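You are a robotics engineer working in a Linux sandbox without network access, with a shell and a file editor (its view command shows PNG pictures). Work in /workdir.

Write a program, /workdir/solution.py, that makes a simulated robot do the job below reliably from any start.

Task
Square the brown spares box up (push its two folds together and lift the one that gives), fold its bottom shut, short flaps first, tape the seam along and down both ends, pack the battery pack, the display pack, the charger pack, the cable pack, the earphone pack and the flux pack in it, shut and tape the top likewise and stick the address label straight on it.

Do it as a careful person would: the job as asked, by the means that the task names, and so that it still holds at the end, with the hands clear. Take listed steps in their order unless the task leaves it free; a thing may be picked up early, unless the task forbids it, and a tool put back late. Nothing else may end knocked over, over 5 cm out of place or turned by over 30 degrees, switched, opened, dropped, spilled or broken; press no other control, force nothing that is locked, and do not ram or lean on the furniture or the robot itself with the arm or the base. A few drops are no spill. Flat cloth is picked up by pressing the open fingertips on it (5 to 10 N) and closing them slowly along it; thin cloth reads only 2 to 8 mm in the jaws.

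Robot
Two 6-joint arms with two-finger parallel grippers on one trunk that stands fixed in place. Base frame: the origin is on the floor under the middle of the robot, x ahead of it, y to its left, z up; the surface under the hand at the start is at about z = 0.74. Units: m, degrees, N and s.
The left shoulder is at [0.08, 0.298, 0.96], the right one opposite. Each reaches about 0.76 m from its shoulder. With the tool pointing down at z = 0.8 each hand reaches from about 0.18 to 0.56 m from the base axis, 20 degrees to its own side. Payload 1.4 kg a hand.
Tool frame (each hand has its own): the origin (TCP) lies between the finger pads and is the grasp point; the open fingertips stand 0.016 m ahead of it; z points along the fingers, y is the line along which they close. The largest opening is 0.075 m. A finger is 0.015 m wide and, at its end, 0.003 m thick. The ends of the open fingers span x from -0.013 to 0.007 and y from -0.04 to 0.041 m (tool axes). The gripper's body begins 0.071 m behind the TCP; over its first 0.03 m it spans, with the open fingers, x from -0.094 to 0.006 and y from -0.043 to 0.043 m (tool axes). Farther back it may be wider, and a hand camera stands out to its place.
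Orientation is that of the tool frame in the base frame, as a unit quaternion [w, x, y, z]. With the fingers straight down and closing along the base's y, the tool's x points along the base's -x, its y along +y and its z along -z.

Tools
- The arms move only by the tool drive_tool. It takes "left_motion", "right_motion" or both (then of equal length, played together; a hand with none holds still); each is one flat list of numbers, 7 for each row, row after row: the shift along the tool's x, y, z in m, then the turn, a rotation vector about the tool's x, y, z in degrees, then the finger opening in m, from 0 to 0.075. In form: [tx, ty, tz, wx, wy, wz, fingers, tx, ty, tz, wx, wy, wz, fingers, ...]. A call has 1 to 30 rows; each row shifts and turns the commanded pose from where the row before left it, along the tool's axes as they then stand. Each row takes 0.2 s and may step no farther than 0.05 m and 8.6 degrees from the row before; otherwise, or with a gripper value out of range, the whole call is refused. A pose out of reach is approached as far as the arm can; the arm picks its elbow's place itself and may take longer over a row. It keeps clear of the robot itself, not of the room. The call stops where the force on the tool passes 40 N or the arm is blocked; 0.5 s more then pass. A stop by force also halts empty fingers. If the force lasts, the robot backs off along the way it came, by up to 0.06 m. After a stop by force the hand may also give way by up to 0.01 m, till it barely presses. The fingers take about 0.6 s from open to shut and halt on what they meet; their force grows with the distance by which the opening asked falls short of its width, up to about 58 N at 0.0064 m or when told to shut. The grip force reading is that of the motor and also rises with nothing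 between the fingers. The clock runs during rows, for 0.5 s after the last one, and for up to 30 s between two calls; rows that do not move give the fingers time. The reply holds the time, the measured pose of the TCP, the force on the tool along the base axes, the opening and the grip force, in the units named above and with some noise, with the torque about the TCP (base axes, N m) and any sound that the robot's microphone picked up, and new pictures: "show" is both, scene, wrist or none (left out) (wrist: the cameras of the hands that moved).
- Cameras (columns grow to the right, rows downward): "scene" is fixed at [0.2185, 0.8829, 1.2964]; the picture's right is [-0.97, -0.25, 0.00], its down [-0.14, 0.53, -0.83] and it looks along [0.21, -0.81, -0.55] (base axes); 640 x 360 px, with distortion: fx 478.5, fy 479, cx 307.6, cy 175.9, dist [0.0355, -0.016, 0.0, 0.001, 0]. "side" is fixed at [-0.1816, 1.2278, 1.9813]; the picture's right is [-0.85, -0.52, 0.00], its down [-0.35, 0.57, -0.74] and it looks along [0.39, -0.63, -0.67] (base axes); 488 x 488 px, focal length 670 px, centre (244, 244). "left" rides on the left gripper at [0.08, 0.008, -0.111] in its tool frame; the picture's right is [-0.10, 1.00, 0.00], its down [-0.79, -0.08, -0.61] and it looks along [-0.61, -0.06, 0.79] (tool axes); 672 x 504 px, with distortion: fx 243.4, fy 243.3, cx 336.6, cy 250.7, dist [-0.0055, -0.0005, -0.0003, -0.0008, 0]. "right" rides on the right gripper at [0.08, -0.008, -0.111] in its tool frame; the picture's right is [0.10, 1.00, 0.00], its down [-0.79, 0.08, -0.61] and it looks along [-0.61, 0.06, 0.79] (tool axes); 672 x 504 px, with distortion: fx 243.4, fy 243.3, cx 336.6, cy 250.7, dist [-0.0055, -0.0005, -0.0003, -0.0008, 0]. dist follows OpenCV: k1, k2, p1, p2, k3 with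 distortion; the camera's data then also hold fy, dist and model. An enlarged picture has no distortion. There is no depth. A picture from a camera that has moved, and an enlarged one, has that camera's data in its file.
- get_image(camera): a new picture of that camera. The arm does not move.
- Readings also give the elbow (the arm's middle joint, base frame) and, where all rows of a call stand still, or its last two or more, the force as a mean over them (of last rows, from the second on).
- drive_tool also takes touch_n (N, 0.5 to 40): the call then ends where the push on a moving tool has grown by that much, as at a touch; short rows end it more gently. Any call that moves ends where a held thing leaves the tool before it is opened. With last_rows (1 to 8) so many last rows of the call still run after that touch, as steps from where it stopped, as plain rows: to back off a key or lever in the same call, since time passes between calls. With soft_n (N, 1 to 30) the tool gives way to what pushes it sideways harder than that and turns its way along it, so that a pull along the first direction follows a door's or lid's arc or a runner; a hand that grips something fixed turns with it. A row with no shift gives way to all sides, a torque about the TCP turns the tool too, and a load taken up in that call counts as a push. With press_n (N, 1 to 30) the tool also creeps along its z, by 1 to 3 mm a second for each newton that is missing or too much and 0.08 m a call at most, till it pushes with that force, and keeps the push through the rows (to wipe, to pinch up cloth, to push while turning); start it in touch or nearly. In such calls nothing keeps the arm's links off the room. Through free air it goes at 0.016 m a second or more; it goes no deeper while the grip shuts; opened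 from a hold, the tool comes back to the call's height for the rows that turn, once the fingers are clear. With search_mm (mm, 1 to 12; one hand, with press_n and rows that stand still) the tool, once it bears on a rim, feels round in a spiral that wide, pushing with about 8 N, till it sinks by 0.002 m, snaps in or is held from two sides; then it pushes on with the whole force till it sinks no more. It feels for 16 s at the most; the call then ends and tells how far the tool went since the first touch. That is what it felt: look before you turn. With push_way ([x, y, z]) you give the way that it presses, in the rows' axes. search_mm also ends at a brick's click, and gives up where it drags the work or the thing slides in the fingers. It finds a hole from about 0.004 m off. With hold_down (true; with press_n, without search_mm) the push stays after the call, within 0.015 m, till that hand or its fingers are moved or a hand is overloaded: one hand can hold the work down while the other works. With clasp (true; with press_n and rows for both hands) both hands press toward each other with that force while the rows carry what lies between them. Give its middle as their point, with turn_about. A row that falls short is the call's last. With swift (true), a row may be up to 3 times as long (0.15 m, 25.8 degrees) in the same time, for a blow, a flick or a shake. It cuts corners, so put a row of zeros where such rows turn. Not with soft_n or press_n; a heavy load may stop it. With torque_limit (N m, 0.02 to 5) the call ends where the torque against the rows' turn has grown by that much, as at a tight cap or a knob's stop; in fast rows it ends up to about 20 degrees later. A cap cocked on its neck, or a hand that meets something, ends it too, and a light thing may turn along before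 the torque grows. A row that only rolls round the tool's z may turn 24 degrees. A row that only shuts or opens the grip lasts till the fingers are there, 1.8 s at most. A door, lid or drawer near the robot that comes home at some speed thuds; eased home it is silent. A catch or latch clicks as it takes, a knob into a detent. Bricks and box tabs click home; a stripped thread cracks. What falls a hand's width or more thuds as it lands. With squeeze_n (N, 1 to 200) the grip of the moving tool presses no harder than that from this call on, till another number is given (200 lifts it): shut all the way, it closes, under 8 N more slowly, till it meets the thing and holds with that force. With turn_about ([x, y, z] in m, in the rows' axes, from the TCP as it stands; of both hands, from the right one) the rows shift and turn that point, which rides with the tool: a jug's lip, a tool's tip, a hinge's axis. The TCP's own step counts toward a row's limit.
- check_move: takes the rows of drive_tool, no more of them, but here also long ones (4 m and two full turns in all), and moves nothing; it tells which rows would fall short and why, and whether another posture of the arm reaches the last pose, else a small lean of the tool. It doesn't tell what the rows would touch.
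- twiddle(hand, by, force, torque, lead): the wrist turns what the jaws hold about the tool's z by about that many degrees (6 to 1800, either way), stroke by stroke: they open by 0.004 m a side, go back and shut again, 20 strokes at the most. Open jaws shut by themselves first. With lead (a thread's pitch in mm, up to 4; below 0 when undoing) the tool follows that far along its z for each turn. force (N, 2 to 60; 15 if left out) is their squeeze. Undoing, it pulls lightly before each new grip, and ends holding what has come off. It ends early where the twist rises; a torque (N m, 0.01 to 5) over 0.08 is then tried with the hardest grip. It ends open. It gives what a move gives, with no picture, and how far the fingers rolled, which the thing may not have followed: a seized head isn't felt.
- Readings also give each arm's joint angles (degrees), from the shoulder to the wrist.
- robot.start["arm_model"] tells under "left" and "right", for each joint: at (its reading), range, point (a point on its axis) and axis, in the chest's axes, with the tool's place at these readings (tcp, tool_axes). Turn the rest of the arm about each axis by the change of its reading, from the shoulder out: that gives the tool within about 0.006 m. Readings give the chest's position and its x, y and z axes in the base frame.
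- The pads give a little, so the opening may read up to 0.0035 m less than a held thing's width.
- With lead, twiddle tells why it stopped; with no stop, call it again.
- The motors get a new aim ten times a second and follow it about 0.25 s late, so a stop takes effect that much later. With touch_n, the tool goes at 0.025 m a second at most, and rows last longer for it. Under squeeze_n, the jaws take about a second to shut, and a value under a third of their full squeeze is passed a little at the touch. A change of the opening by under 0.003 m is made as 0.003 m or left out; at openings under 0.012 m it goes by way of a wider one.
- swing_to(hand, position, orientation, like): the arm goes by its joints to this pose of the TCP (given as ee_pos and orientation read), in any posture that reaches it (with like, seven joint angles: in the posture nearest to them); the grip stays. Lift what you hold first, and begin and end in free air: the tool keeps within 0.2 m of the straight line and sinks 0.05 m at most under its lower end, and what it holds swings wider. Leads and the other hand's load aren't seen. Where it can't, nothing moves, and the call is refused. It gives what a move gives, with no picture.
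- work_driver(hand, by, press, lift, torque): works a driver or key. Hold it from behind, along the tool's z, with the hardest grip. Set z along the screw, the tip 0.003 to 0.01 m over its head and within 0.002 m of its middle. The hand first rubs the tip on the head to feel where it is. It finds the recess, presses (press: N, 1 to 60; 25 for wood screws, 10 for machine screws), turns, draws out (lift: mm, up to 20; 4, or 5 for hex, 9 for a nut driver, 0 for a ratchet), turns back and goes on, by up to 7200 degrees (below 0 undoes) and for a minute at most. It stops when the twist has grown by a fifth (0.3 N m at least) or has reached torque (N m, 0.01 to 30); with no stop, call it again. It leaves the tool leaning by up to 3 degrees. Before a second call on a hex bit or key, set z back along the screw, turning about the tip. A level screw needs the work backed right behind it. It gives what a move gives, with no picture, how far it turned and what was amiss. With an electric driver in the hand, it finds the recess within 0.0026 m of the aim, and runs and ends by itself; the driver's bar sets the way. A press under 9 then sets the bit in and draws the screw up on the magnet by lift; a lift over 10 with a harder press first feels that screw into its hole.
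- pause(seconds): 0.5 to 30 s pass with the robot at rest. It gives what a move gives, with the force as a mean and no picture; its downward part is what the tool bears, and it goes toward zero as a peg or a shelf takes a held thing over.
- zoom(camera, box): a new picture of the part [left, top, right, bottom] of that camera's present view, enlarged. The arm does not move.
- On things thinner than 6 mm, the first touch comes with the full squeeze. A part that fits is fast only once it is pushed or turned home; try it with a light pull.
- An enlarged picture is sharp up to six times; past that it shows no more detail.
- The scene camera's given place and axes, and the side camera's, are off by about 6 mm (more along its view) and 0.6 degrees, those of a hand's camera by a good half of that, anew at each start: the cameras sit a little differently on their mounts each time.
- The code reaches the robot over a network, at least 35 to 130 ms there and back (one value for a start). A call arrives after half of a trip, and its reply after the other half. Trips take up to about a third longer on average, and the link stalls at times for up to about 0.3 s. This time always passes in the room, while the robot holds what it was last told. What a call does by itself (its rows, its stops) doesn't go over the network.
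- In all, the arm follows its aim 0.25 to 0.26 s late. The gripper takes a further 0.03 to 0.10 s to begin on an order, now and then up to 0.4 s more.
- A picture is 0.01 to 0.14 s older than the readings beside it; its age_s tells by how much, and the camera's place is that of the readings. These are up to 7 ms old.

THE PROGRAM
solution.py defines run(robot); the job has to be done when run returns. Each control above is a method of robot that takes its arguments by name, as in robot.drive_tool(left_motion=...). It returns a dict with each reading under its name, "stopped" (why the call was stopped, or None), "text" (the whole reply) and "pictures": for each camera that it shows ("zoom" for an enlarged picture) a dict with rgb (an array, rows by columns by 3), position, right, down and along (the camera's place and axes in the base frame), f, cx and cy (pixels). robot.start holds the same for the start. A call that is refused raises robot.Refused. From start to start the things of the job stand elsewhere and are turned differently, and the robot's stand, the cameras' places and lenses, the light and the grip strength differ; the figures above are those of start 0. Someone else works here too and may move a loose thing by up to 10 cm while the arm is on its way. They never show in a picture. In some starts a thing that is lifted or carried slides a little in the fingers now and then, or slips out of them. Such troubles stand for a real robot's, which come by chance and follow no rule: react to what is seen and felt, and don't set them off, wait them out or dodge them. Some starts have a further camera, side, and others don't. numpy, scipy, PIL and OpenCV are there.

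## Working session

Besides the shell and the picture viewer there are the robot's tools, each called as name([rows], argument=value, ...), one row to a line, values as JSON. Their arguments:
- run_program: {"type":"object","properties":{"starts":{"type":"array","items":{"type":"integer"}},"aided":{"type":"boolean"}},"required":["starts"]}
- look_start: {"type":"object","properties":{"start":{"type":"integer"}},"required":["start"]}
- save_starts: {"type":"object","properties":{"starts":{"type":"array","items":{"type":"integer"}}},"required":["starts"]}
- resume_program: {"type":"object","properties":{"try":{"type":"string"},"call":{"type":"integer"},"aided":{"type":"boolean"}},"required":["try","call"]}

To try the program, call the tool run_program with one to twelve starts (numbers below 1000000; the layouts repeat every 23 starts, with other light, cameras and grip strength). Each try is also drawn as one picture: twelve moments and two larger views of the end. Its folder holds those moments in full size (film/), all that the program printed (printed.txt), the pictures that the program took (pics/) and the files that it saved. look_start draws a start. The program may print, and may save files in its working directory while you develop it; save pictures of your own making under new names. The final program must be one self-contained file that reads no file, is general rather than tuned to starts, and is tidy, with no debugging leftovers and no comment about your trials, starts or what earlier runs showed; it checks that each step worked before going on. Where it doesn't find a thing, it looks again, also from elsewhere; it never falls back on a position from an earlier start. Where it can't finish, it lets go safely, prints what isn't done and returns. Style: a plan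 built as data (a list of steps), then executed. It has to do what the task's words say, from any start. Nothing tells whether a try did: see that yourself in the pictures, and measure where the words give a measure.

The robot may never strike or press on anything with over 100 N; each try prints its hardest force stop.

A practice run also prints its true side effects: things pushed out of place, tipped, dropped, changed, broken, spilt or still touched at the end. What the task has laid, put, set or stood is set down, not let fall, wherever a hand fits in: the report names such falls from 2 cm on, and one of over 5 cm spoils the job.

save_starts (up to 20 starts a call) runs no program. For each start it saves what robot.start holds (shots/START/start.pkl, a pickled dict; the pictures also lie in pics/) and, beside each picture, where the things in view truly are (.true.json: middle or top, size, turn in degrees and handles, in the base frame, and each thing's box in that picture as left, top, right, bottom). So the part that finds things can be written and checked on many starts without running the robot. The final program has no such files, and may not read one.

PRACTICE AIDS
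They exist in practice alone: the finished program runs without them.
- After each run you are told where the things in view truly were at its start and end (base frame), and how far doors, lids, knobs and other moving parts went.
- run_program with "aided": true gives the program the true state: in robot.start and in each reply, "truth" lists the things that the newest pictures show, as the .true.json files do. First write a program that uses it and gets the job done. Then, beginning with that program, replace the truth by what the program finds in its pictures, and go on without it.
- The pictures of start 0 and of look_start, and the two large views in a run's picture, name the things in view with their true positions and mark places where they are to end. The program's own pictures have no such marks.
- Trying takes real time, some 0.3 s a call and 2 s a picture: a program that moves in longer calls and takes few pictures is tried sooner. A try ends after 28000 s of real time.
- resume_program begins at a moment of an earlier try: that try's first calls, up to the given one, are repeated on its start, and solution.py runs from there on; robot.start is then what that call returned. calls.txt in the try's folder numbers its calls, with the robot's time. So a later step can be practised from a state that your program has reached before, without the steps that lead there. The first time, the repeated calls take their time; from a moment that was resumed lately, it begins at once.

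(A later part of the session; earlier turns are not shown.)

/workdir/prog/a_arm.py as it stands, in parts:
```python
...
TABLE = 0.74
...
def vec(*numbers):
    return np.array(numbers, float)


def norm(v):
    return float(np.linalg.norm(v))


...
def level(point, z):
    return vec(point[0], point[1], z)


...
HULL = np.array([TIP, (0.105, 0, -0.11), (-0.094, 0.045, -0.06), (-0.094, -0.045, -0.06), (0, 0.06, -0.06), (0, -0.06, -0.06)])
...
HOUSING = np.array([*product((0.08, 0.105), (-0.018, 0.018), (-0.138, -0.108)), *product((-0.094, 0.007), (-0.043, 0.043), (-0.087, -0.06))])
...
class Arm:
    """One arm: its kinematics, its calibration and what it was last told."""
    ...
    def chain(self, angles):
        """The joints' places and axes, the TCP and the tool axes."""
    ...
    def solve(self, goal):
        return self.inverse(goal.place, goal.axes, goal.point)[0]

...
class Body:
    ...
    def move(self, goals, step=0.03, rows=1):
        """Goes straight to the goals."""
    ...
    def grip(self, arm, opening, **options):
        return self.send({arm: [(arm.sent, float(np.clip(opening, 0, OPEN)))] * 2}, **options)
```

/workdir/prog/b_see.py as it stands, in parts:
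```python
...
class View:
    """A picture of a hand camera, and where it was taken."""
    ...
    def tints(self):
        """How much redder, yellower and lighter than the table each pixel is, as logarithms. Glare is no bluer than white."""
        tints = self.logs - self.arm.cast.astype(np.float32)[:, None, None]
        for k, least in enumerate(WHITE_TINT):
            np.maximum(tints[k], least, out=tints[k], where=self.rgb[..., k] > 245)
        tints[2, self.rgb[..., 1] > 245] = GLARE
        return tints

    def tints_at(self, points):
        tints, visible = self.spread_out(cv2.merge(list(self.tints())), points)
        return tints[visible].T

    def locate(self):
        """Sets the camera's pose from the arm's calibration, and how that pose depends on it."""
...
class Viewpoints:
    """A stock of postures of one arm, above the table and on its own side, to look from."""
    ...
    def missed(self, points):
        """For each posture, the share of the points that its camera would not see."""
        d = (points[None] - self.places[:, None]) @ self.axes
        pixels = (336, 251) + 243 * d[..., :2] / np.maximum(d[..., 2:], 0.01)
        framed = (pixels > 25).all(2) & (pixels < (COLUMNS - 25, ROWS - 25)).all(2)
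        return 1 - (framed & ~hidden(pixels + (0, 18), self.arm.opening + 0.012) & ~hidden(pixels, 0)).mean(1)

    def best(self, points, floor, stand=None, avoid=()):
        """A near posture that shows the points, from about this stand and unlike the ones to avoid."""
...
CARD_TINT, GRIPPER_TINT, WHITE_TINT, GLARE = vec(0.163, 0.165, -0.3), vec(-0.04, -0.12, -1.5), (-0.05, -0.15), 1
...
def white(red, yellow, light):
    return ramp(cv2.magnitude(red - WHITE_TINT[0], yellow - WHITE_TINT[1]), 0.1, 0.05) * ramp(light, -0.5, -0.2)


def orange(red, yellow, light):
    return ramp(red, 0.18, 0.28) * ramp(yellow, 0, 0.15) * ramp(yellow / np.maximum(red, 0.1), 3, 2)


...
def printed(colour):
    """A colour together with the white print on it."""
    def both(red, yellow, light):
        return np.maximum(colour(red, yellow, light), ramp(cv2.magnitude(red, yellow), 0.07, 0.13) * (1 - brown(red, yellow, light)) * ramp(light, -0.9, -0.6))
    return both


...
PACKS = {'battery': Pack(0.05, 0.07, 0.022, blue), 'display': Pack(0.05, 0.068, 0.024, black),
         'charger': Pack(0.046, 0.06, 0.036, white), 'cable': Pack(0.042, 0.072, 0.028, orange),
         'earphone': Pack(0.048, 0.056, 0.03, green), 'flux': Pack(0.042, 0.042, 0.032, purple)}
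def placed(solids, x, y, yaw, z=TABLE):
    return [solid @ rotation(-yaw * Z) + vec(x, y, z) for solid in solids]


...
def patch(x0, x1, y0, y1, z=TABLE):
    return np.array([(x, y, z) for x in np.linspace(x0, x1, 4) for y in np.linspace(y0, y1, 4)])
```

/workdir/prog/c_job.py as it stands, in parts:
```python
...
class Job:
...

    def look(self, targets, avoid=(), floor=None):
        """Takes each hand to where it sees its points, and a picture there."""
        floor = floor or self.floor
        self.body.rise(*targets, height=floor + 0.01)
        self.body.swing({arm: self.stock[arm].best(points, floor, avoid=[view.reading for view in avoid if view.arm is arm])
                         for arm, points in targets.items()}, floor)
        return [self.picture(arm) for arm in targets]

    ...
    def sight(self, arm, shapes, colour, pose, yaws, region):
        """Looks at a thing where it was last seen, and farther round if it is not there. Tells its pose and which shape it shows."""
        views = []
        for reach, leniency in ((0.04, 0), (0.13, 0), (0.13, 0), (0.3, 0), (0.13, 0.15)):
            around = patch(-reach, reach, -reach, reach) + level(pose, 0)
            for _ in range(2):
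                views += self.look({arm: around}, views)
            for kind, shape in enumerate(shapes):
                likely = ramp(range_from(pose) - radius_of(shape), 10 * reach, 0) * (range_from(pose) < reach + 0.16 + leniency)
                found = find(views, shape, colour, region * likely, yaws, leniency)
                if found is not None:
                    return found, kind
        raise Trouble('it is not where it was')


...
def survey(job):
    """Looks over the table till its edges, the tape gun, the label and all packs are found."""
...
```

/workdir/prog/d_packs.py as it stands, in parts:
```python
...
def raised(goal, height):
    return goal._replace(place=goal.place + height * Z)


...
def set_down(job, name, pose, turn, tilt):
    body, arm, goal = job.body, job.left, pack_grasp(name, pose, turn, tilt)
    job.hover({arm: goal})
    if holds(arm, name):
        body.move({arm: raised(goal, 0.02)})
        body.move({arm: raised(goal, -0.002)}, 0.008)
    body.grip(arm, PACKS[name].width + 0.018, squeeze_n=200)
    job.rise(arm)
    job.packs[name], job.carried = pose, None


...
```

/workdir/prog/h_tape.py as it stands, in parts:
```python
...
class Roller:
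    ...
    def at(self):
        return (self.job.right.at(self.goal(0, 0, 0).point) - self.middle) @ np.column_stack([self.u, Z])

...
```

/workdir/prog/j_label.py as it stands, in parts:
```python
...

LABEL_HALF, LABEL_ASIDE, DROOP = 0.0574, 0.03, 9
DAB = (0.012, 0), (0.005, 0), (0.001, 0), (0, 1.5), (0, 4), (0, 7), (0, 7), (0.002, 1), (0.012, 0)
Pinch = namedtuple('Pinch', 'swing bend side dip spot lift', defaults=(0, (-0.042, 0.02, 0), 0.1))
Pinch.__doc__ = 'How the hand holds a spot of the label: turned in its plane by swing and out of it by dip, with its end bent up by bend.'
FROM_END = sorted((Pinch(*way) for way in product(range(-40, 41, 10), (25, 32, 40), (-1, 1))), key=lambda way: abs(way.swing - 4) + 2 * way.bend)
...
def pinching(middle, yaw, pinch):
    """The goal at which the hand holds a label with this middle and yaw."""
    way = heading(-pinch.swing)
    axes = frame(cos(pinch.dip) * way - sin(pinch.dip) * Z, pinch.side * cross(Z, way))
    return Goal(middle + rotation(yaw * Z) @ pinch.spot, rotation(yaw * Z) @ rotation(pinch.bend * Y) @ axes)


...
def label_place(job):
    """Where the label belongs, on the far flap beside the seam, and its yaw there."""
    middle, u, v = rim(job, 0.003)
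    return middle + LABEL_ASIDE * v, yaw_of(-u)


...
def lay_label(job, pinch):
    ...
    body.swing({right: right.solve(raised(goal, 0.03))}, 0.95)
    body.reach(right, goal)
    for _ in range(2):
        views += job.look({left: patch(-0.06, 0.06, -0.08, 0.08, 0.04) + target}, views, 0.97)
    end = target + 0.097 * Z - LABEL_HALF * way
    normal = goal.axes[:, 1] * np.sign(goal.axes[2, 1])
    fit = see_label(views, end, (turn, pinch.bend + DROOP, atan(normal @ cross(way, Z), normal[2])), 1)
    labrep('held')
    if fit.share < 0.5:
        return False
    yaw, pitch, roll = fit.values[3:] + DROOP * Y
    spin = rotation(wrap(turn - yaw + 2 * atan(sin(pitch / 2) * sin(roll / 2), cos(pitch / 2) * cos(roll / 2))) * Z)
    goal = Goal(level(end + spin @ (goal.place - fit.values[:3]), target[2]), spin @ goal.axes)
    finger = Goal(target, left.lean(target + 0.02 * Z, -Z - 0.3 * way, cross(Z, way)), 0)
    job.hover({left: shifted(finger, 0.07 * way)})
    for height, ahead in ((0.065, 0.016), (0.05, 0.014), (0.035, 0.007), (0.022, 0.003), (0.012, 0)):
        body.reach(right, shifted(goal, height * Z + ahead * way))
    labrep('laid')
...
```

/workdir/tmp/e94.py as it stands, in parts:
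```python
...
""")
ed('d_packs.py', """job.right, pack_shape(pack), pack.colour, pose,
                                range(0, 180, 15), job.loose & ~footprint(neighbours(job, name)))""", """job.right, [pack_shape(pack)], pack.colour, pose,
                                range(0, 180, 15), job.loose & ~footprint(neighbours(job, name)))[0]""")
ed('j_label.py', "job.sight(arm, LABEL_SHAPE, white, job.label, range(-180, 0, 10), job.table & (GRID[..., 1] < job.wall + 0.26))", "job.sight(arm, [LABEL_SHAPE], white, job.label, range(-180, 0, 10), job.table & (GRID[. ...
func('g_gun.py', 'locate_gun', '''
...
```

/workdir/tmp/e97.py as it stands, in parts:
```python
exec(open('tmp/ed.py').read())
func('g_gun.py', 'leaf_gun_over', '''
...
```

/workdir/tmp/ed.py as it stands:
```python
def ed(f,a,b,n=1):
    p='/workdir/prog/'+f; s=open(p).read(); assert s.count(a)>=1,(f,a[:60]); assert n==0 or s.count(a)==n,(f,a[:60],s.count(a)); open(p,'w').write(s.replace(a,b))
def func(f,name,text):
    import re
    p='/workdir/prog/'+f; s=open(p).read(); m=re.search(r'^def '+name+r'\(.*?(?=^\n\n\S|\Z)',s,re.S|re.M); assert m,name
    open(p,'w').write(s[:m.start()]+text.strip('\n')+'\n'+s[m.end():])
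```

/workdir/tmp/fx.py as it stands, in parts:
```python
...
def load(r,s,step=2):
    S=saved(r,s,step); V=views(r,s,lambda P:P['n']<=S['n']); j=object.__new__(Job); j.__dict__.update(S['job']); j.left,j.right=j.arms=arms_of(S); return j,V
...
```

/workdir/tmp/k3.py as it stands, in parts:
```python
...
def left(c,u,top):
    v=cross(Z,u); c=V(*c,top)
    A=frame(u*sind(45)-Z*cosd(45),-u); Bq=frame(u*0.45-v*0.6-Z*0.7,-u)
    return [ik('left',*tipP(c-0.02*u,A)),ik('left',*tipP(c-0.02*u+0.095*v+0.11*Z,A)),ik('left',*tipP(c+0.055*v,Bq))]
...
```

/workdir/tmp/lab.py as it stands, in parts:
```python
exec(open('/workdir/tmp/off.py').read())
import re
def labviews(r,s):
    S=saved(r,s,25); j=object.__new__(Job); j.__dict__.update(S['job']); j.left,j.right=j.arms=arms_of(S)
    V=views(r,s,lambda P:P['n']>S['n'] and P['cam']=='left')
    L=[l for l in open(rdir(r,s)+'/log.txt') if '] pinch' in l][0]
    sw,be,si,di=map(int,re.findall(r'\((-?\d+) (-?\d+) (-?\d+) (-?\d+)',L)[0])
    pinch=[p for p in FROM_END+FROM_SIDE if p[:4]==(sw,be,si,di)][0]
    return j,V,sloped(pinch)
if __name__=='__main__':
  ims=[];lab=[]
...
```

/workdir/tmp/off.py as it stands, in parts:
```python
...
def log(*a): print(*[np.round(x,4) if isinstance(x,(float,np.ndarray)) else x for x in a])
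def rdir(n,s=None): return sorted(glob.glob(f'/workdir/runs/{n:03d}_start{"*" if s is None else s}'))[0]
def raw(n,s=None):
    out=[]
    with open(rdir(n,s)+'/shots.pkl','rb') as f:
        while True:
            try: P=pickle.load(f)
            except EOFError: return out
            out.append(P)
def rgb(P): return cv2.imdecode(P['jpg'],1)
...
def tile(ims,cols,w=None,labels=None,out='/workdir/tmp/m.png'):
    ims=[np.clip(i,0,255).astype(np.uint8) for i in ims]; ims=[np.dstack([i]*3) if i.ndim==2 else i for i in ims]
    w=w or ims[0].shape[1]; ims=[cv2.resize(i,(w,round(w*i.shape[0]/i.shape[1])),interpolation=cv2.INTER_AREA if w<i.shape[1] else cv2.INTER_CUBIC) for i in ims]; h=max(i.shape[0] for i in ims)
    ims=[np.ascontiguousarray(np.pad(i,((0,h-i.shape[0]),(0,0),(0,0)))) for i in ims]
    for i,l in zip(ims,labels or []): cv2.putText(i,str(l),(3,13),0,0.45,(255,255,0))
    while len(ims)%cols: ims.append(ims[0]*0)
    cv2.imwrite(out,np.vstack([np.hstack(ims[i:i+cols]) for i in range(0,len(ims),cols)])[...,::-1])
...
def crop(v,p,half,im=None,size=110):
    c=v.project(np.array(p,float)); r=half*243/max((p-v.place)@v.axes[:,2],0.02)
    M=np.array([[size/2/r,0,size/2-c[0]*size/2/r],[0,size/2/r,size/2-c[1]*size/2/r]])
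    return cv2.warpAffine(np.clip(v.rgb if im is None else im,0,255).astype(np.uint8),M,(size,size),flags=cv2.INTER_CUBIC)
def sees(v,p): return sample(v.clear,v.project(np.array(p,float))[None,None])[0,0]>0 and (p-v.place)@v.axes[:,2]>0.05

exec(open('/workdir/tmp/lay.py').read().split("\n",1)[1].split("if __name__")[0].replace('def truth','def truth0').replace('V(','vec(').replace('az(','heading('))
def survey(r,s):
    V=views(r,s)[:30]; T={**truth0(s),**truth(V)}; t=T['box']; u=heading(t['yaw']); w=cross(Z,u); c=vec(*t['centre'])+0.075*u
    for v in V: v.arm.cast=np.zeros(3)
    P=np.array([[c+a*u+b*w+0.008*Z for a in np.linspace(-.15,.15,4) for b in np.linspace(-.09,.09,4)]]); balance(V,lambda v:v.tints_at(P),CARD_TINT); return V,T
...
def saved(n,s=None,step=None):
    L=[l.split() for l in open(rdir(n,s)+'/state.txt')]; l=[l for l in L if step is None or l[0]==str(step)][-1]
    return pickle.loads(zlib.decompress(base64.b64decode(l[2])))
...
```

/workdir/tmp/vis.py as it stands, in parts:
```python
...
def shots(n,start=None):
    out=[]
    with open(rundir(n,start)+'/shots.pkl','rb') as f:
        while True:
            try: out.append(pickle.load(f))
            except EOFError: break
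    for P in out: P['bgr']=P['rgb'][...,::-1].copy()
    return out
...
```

```bash
cd /workdir && python3 - <<'E'
__name__='x'
exec(open('/workdir/tmp/lab.py').read())
print(FROM_END[:3]); print([l for l in open(rdir(106,121)+'/log.txt') if '] pinch' in l])
E
```

```text
[Pinch(swing=0, bend=25, side=-1, dip=0, spot=(-0.042, 0.02, 0), lift=0.1), Pinch(swing=0, bend=25, side=1, dip=0, spot=(-0.042, 0.02, 0), lift=0.1), Pinch(swing=10, bend=25, side=-1, dip=0, spot=(-0.042, 0.02, 0), lift=0.1)]
['[199] pinched l tip [0.329 0.062 0.929] e [4 -2 10] F (0.6 -1.1 -2.7) g 0.0027\n', '[1061] pinch [0.5786 -0.4492 -85.54] (20 25 -1 0 (-0.042 0.02 0) 0.1) 3\n']
```

```bash
cd /workdir && sed -i "s/'\] pinch' in l/'] pinch [' in l/" tmp/lab.py && python3 tmp/lab.py | sed 's/array//g'
```

```text
103 103 (30, 24, -1, 0) [0.4772 0.0166] share 0.64 107 [8. 7. 0.] [ 5.  7. 13.] [([-0.18,  0.17,  0.22]), ([-0.13,  0.16,  0.28])]
103 108 (10, 24, 1, 0) [0.4407 0.0151] share 0.70 142 [ 7.  0. -3.] [1. 1. 0.] [([-0.17,  0.14,  0.15]), ([-0.08,  0.13,  0.29])]
103 109 (20, 24, -1, 0) [0.4383 0.0182] share 0.70 133 [ 6.  1. -3.] [ 6.  1. 13.] [([-0.1 ,  0.18,  0.19]), ([-0.09,  0.13,  0.28])]
103 110 (10, 24, 1, 0) [0.441  0.0175] share 0.68 126 [ 7.  0. -2.] [-0.  2. -0.] [([-0.19,  0.13,  0.15]), ([-0.1 ,  0.13,  0.29])]
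103 111 (20, 24, -1, 0) [0.4428 0.0176] share 0.57 103 [7. 4. 1.] [ 4.  7. 13.] [([-0.2 ,  0.13,  0.16]), ([-0.12,  0.15,  0.24])]
103 112 (110, 10, 1, 24) [0.4285 0.0597] share 0.74 146 [-2.  9. -4.] [ 9.  1. 13.] [([-0.12,  0.17,  0.19]), ([-0.1 ,  0.15,  0.2 ])]
103 113 (30, 24, 1, 0) [0.437 0.016] share 0.87 171 [4. 1. 0.] [ 2.  1. -2.] [([-0.11,  0.19,  0.18]), ([-0.09,  0.13,  0.28])]
103 114 (10, 24, -1, 0) [0.4354 0.0173] share 0.81 175 [ 4.  5. -0.] [2. 2. 1.] [([-0.09,  0.18,  0.18]), ([-0.07,  0.12,  0.28])]
103 92 (20, 24, -1, 0) [0.4397 0.0171] share 0.58 105 [ 5.  5. -1.] [ 2. -1. 12.] [([-0.11,  0.19,  0.18]), ([-0.1 ,  0.13,  0.28])]
103 93 (10, 24, 1, 0) [0.4359 0.0159] share 0.84 162 [ 7. -2. -1.] [ 1.  1. -1.] [([-0.11,  0.18,  0.19]), ([-0.09,  0.13,  0.28])]
103 95 (10, 24, 1, 0) [0.4389 0.0157] share 0.87 167 [ 3. -2. -0.] [ 1.  2. -0.] [([-0.1 ,  0.19,  0.18]), ([-0.08,  0.13,  0.28])]
103 98 (20, 24, -1, 0) [0.4406 0.016 ] share 0.53 108 [ 9.  3. -1.] [ 2.  6. 11.] [([-0.17,  0.13,  0.15]), ([-0.08,  0.13,  0.28])]
106 121 (20, 24, -1, 0) [0.4405 0.0156] share 0.38 76 [ 1. -1. -2.] [1. 2. 8.] [([-0.18,  0.14,  0.15]), ([-0.18,  0.07,  0.25])]
106 125 (10, 24, 1, 0) [0.4363 0.0167] share 0.88 175 [-0.  2.  1.] [-0.  2. -2.] [([-0.1 ,  0.19,  0.18]), ([-0.08,  0.13,  0.28])]
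106 128 (10, 24, 1, 0) [0.4404 0.0171] share 0.83 153 [ 8.  2. -1.] [ 1.  2. -1.] [([-0.11,  0.18,  0.18]), ([-0.09,  0.12,  0.28])]
106 130 (0, 24, 1, 0) [0.4394 0.0156] share 0.86 160 [ 7.  0. -2.] [ 0.  2. -2.] [([-0.11,  0.19,  0.19]), ([-0.09,  0.13,  0.28])]
106 131 (10, 24, 1, 0) [0.4388 0.0147] share 0.72 131 [ 7.  3. -5.] [ 3.  2. 11.] [([-0.1 ,  0.2 ,  0.19]), ([-0.09,  0.14,  0.29])]
106 132 (20, 24, -1, 0) [0.4408 0.0167] share 0.52 106 [ 1.  2. -4.] [ 6.  1. 11.] [([-0.18,  0.13,  0.15]), ([-0.09,  0.13,  0.28])]
106 133 (10, 24, 1, 0) [0.4421 0.0169] share 0.69 134 [ 9. -0.  1.] [-0.  1. -1.] [([-0.18,  0.13,  0.15]), ([-0.11,  0.15,  0.23])]
106 134 (10, 24, 1, 0) [0.4409 0.018 ] share 0.69 125 [3. 4. 1.] [-2.  6. -1.] [([-0.2 ,  0.13,  0.16]), ([-0.11,  0.12,  0.29])]
106 135 (110, 10, 1, 24) [0.4323 0.0602] share 0.76 149 [-1.  9. -4.] [ 8.  1. 12.] [([-0.13,  0.16,  0.19]), ([-0.1 ,  0.14,  0.21])]
106 136 (30, 24, -1, 0) [0.4381 0.0155] share 0.71 133 [ 6.  2. -3.] [ 7.  2. 13.] [([-0.11,  0.18,  0.18]), ([-0.09,  0.13,  0.29])]
```

View /workdir/tmp/m.png

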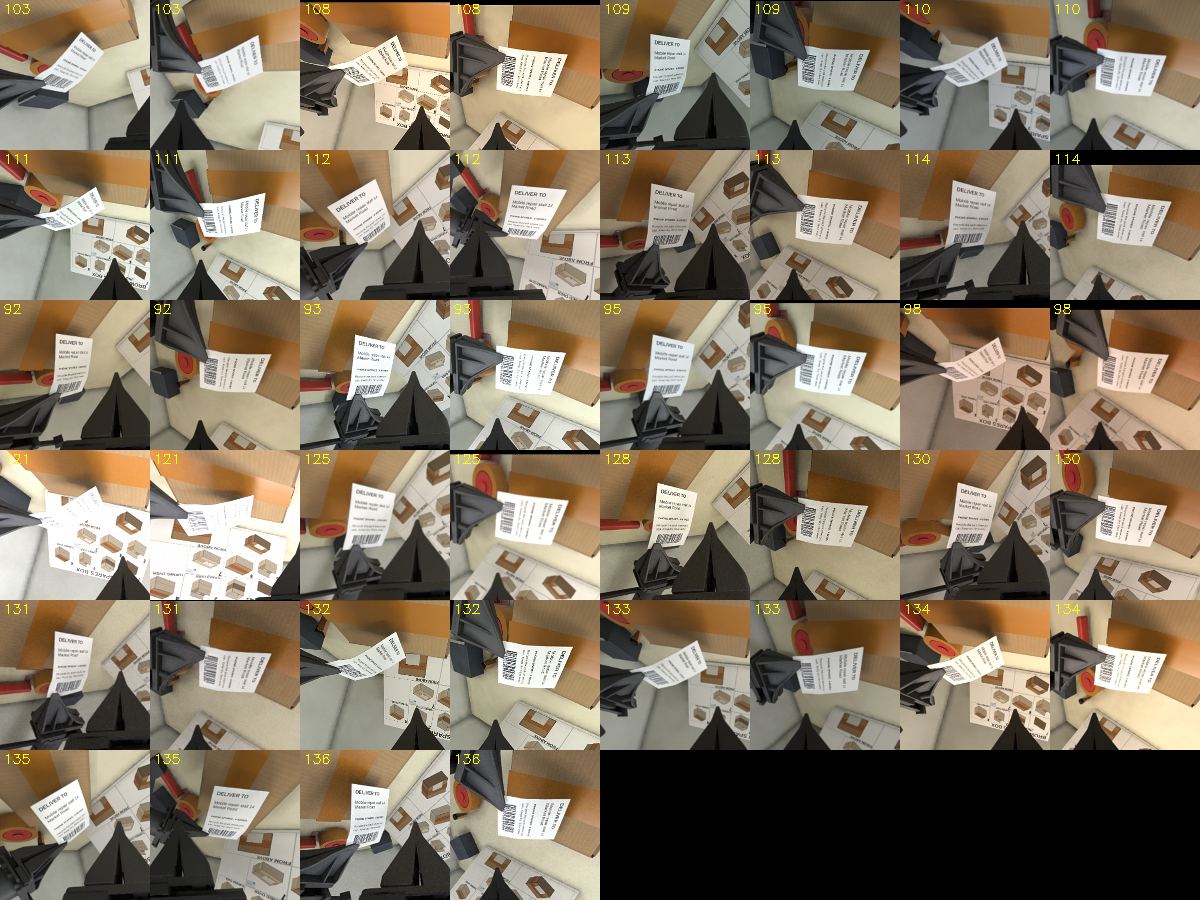

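```bash
cd /workdir && grep -n "stand\b\|\.best(" prog/*.py | grep -v "self.stand" | cut -c1-200; cat > tmp/lab2.py <<'E'
__name__='x'
exec(open('/workdir/tmp/lab.py').read())
def cloud(arm,ang):
    pts,_,place,axes=arm.chain(ang)
    H=place+np.vstack([HOUSING,HULL,[(0,0,-0.03)]])@axes.T
    L=np.linspace(pts[2:5],[*pts[3:5],place+axes@vec(-0.044,0,-0.1)],6).reshape(-1,3)
    return np.vstack([H,L]),np.r_[np.zeros(len(H)),np.full(len(L),0.04)]
def gap(a,qa,b,qb):
    (A,ra),(B,rb)=cloud(a,qa),cloud(b,qb); return (np.linalg.norm(A[:,None]-B,axis=2)-ra[:,None]-rb).min()
for r,s in ((103,103),(103,112),(106,135),(106,121),(103,113),(106,130),(103,98)):
    j,V,pinch=labviews(r,s); j.left.opening=0; st=Viewpoints(j.left)
    target,turn=label_place(j); goal=pinching(target+0.09*Z,turn,pinch); qr=j.right.solve(goal); pts=patch(-0.06, 0.06, -0.08, 0.08, 0.04) + target
    out=[]
    for stand in ((-0.09,0.2,0.21),(-0.08,0.14,0.29)):
        q=st.best(pts,0.97,target+stand); i=np.where((st.angles==q).all(1))[0][0]; j.left.wanted=q
        out.append((np.round(st.places[i]-target,2),round(st.missed(pts)[i],2),round(gap(j.left,q,j.right,qr),3),np.round(q)))
    print(s,[round(gap(j.left,v.reading+j.left.errors[:6],j.right,qr),3) for v in V[:2]],*out)
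E
python3 tmp/lab2.py | sed 's/array//g; s/np.float64//g'
```

```text
prog/b_see.py:180:    def best(self, points, floor, stand=None, avoid=()):
prog/b_see.py:181:        """A near posture that shows the points, from about this stand and unlike the ones to avoid."""
prog/b_see.py:184:        if stand is not None:
prog/b_see.py:185:            cost += 8 * np.linalg.norm(self.places - stand, axis=1)
prog/c_job.py:25:        self.body.swing({arm: self.stock[arm].best(points, floor, avoid=[view.reading for view in avoid if view.arm is arm])
prog/e_square.py:275:    raise Trouble('the box does not stand up')
prog/e_square.py:279:    """Measures the place, yaw and shear of the squared box. The others are ways (middle, flaps) in which it may also stand."""
prog/z_plan.py:8:    ('stand it bottom up', stand_up),
prog/z_plan.py:15:    ('stand it for packing', set_for_packing),
103 [(0.147), (0.117)] (([-0.1 ,  0.24,  0.22]), (0.0), (0.157), ([ 26.,   9., 104.,  21., 118., -42.])) (([-0.12,  0.15,  0.27]), (0.0), (0.115), ([19., 34., 50., 79., 51.,  3.]))
112 [(0.074), (0.059)] (([-0.12,  0.16,  0.19]), (0.0), (0.076), ([ 27.,   4., 104.,  36.,  98., -15.])) (([-0.11,  0.15,  0.27]), (0.0), (0.089), ([ 35.,  10.,  88.,  51., 119., -25.]))
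135 [(0.07), (0.057)] (([-0.08,  0.22,  0.22]), (0.0), (0.152), ([ 11.,  12.,  88.,  50.,  78., -22.])) (([-0.11,  0.14,  0.28]), (0.0), (0.092), ([13., 27., 64., 75., 44.,  5.]))
121 [(0.133), (0.128)] (([-0.1 ,  0.2 ,  0.22]), (0.0), (0.148), ([ 33.,  -7., 111.,  24.,  97., -30.])) (([-0.1 ,  0.16,  0.27]), (0.0), (0.146), ([ 33.,  28.,  62.,  75., 118.,  -8.]))
113 [(0.105), (0.14)] (([-0.08,  0.21,  0.22]), (0.0), (0.19), ([16., 21., 76., 58., 83., -7.])) (([-0.09,  0.13,  0.28]), (0.0), (0.141), ([14., 28., 65., 64., 51., 31.]))
130 [(0.115), (0.141)] (([-0.08,  0.21,  0.22]), (0.0), (0.196), ([16., 21., 76., 58., 83., -7.])) (([-0.09,  0.13,  0.28]), (0.0), (0.141), ([14., 28., 65., 64., 51., 31.]))
98 [(0.13), (0.145)] (([-0.1 ,  0.19,  0.18]), (0.0), (0.108), ([ 32.,   4., 107.,  29.,  95., -23.])) (([-0.09,  0.16,  0.27]), (0.0), (0.148), ([ 33.,  28.,  62.,  75., 118.,  -8.]))
```

```bash
cd /workdir && python3 - <<'E'
exec(open('tmp/ed.py').read())
ed('b_see.py','''as logarithms. Glare is no bluer than white."""
        tints = self.logs - self.arm.cast.astype(np.float32)[:, None, None]
        for k, least in enumerate(WHITE_TINT):
            np.maximum(tints[k], least, out=tints[k], where=self.rgb[..., k] > 245)
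        tints[2, self.rgb[..., 1] > 245] = GLARE
''','''as logarithms. Full glare counts as white."""
        tints, clipped = self.logs - self.arm.cast.astype(np.float32)[:, None, None], [part > 245 for part in cv2.split(self.rgb)]
        for k, least in enumerate(WHITE_TINT):
            np.maximum(tints[k], least, out=tints[k], where=clipped[k])
            tints[k, clipped[1] & clipped[2]] = least
        tints[2, clipped[1]] = GLARE
''')
ed('c_job.py','''    def look(self, targets, avoid=(), floor=None):''','''    def look(self, targets, avoid=(), floor=None, stand=None):''')
ed('c_job.py','''best(points, floor, avoid=[view.reading''','''best(points, floor, stand, [view.reading''')
ed('b_see.py','''    def best(self, points, floor, stand=None, avoid=()):''','''    def best(self, points, floor, stand, avoid):''')
ed('j_label.py','''    for _ in range(2):
        views += job.look({left: patch(-0.06, 0.06, -0.08, 0.08, 0.04) + target}, views, 0.97)
''','''    for stand in LABEL_STANDS:
        views += job.look({left: patch(-0.06, 0.06, -0.08, 0.08, 0.04) + target}, floor=0.97, stand=target + stand)
''')
ed('j_label.py','''LABEL_HALF, LABEL_ASIDE, DROOP = 0.0574, 0.03, 9
''','''LABEL_HALF, LABEL_ASIDE, DROOP = 0.0574, 0.03, 9
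LABEL_STANDS = (-0.09, 0.2, 0.21), (-0.08, 0.14, 0.29)
''')
ed('j_label.py','''    if fit.share < 0.5:
        return False''','''    log('label fit', fit.share, fit.count)
    if fit.share < 0.3:
        return False''')
ed('d_packs.py','''        body.move({arm: raised(goal, -0.002)}, 0.008)
    body.grip(arm, PACKS[name].width + 0.018, squeeze_n=200)''','''        body.move({arm: raised(goal, -0.002)}, 0.008)
    else:
        pose = vec(*arm.at()[:2], pose[2])
    body.grip(arm, PACKS[name].width + 0.018, squeeze_n=200)''')
E
cat > tmp/reg.py <<'E'
exec(open('/workdir/tmp/off.py').read())
import re
REC=[]
def log(*a):
    if a[0]=='find': REC.append(a)
def first(r,s,n):
    arms={'left':Arm('left',1),'right':Arm('right',-1)}; out=[]
    with open(rdir(r,s)+'/shots.pkl','rb') as f:
        while len(out)<n:
            P=pickle.load(f)
            if P['cam'] in arms and not P['zoom']:
                a=arms[P['cam']]; a.__dict__.update(P['arms'][a.name]); v=View(a,dict(P,rgb=rgb(P))); v.n=P['n']; out.append(v)
    for a in arms.values(): a.__dict__.update(P['arms'][a.name])
    for v in out: v.locate()
    return out,arms
if __name__=='__main__':
  for a in sys.argv[1:]:
    r,s=map(int,a.split(':')); V,arms=first(r,s,30); j=object.__new__(Job); j.left,j.right=j.arms=arms['left'],arms['right']; j.survey=V[:24]; rest=V[24:]; j.box=saved(r,s,1)['job']['box']
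    j.look=lambda *a: [rest.pop(0),rest.pop(0)]
    REC.clear()
    try: survey(j); ok='ok'
    except Exception as e: ok=repr(e)[:30]
    print(a,ok,' '.join(f'{x[1][:3]} {x[3]:.2f}/{x[5]:.2f}' for x in REC),'fixed',int((j.fixed&j.loose).sum()) if ok=='ok' else '',flush=True)
E
(python3 tmp/reg.py 106:129 106:121 91:50 88:17 103:103 103:93 99:48 > tmp/r1.txt 2>&1 &) ; python3 tmp/reg.py 103:111 103:110 99:59 103:95 91:34 99:56 106:134; sleep 5; cat tmp/r1.txt
```

```text
103:111 TypeError("survey() missing 1   fixed 
103:110 TypeError("survey() missing 1   fixed 
99:59 TypeError("survey() missing 1   fixed 
103:95 TypeError("survey() missing 1   fixed 
91:34 TypeError("survey() missing 1   fixed 
99:56 TypeError("survey() missing 1   fixed 
106:134 TypeError("survey() missing 1   fixed 
106:129 TypeError("survey() missing 1   fixed 
106:121 TypeError("survey() missing 1   fixed 
91:50 TypeError("survey() missing 1   fixed 
88:17 TypeError("survey() missing 1   fixed 
103:103 TypeError("survey() missing 1   fixed 
103:93 TypeError("survey() missing 1   fixed 
99:48 TypeError("survey() missing 1   fixed 
```

```bash
cd /workdir && sed -i 's/^def survey(r,s):/def old_survey(r,s):/' tmp/off.py && (python3 tmp/reg.py 106:129 106:121 91:50 88:17 103:103 103:93 99:48 > tmp/r1.txt 2>&1 &) ; cd /workdir; python3 tmp/reg.py 103:111 103:110 99:59 103:95 91:34 99:56 106:134; sleep 8; cat tmp/r1.txt
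```

```text
103:111 ok sca 0.67/0.89 whi 0.84/1.00 blu 0.83/0.94 bla 0.71/0.88 whi 0.78/0.93 ora 0.63/0.92 gre 0.78/0.91 pur 0.84/0.90 fixed 3551
103:110 ok sca 0.65/0.93 whi 0.87/0.98 blu 0.81/0.92 bla 0.72/0.87 whi 0.72/0.92 ora 0.56/0.91 gre 0.78/0.89 pur 0.83/0.94 fixed 2813
99:59 ok sca 0.66/0.87 whi 0.82/0.99 blu 0.81/0.94 bla 0.78/0.87 whi 0.77/0.92 ora 0.50/0.88 gre 0.75/0.76 pur 0.84/0.93 fixed 3270
103:95 ok sca 0.67/0.90 whi 0.73/0.91 blu 0.80/0.93 bla 0.77/0.89 whi 0.74/0.89 ora 0.51/0.77 gre 0.79/0.87 pur 0.82/0.91 fixed 4613
91:34 ok sca 0.67/0.92 whi 0.87/1.00 blu 0.82/0.94 bla 0.77/0.89 whi 0.79/0.95 ora 0.63/0.91 gre 0.79/0.93 pur 0.79/0.93 fixed 2390
99:56 ok sca 0.69/0.89 whi 0.82/1.00 blu 0.80/0.95 bla 0.81/0.78 whi 0.76/0.84 ora 0.66/0.84 gre 0.83/0.90 pur 0.85/0.96 fixed 4375
106:134 ok sca 0.69/0.89 whi 0.82/1.00 blu 0.84/0.97 bla 0.73/0.92 whi 0.82/0.96 ora 0.58/0.87 gre 0.79/0.92 pur 0.83/0.91 fixed 3678
106:129 ok sca 0.66/0.91 whi 0.89/1.00 blu 0.76/0.86 bla 0.72/0.93 whi 0.75/0.94 ora 0.55/0.88 gre 0.84/0.96 pur 0.83/0.93 fixed 2261
106:121 ok sca 0.72/0.93 whi 0.82/0.93 blu 0.79/0.88 bla 0.68/0.78 whi 0.67/0.58 ora 0.50/0.81 gre 0.80/0.89 pur 0.77/0.79 fixed 4229
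91:50 ok sca 0.68/0.88 whi 0.83/0.96 blu 0.76/0.82 bla 0.72/0.71 whi 0.78/0.92 ora 0.36/0.66 gre 0.78/0.79 pur 0.83/0.91 fixed 3160
88:17 ok sca 0.64/0.92 whi 0.84/0.97 blu 0.78/0.90 bla 0.76/0.88 whi 0.79/0.93 ora 0.48/0.86 gre 0.78/0.93 pur 0.82/0.94 fixed 2830
103:103 ok sca 0.64/0.90 whi 0.85/1.00 blu 0.81/0.95 bla 0.75/0.91 whi 0.79/0.93 ora 0.56/0.90 gre 0.80/0.91 pur 0.82/0.95 fixed 2498
103:93 ok sca 0.70/0.90 whi 0.84/1.00 blu 0.86/0.97 bla 0.80/0.93 whi 0.84/0.96 ora 0.48/0.79 gre 0.79/0.87 pur 0.80/0.93 fixed 5585
99:48 ok sca 0.73/0.90 whi 0.79/0.96 blu 0.85/0.95 bla 0.77/0.84 whi 0.75/0.96 ora 0.63/0.89 gre 0.77/0.88 pur 0.80/0.97 fixed 4819
```

```bash
cd /workdir && cat > tmp/d50.py <<'E'
__name__='x'
exec(open('/workdir/tmp/reg.py').read())
V,arms=first(91,50,30); p=level(saved(91,50,2)['job']['packs']['cable'],TABLE+0.028)
S=[v for v in V if sees(v,p)]; S=S[::max(1,len(S)//8)][:8]
ims=[]
for v in S:
    t=v.tints()
    ims+=[crop(v,p,0.07,size=130),crop(v,p,0.07,im=orange(*t)*255,size=130),crop(v,p,0.07,im=printed(orange)(*t)*255,size=130)]
    pose=saved(91,50,2)['job']['packs']['cable']
    T=v.tints_at(np.array(placed([patch(-.017,.017,-.032,.032,0.028)],*pose)))
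    print(v.arm.name,np.percentile(T,(20,80),axis=1).round(2).tolist())
tile(ims,9,130)
E
python3 tmp/d50.py
```

```text
right [[0.03, 0.02, -0.04], [0.17, 0.37, 0.81]]
right [[-0.03, 0.01, 0.07], [0.18, 0.15, 0.74]]
right [[0.0, -0.03, -0.01], [0.21, 0.27, 0.88]]
right [[0.22, 0.33, -0.05], [0.34, 0.46, -0.0]]
right [[0.05, 0.09, -0.04], [0.16, 0.32, 0.06]]
left [[0.03, 0.11, -0.07], [0.23, 0.52, -0.04]]
right [[0.0, -0.0, -0.03], [0.18, 0.35, 0.57]]
left [[0.09, 0.34, -0.07], [0.19, 0.55, -0.05]]
```

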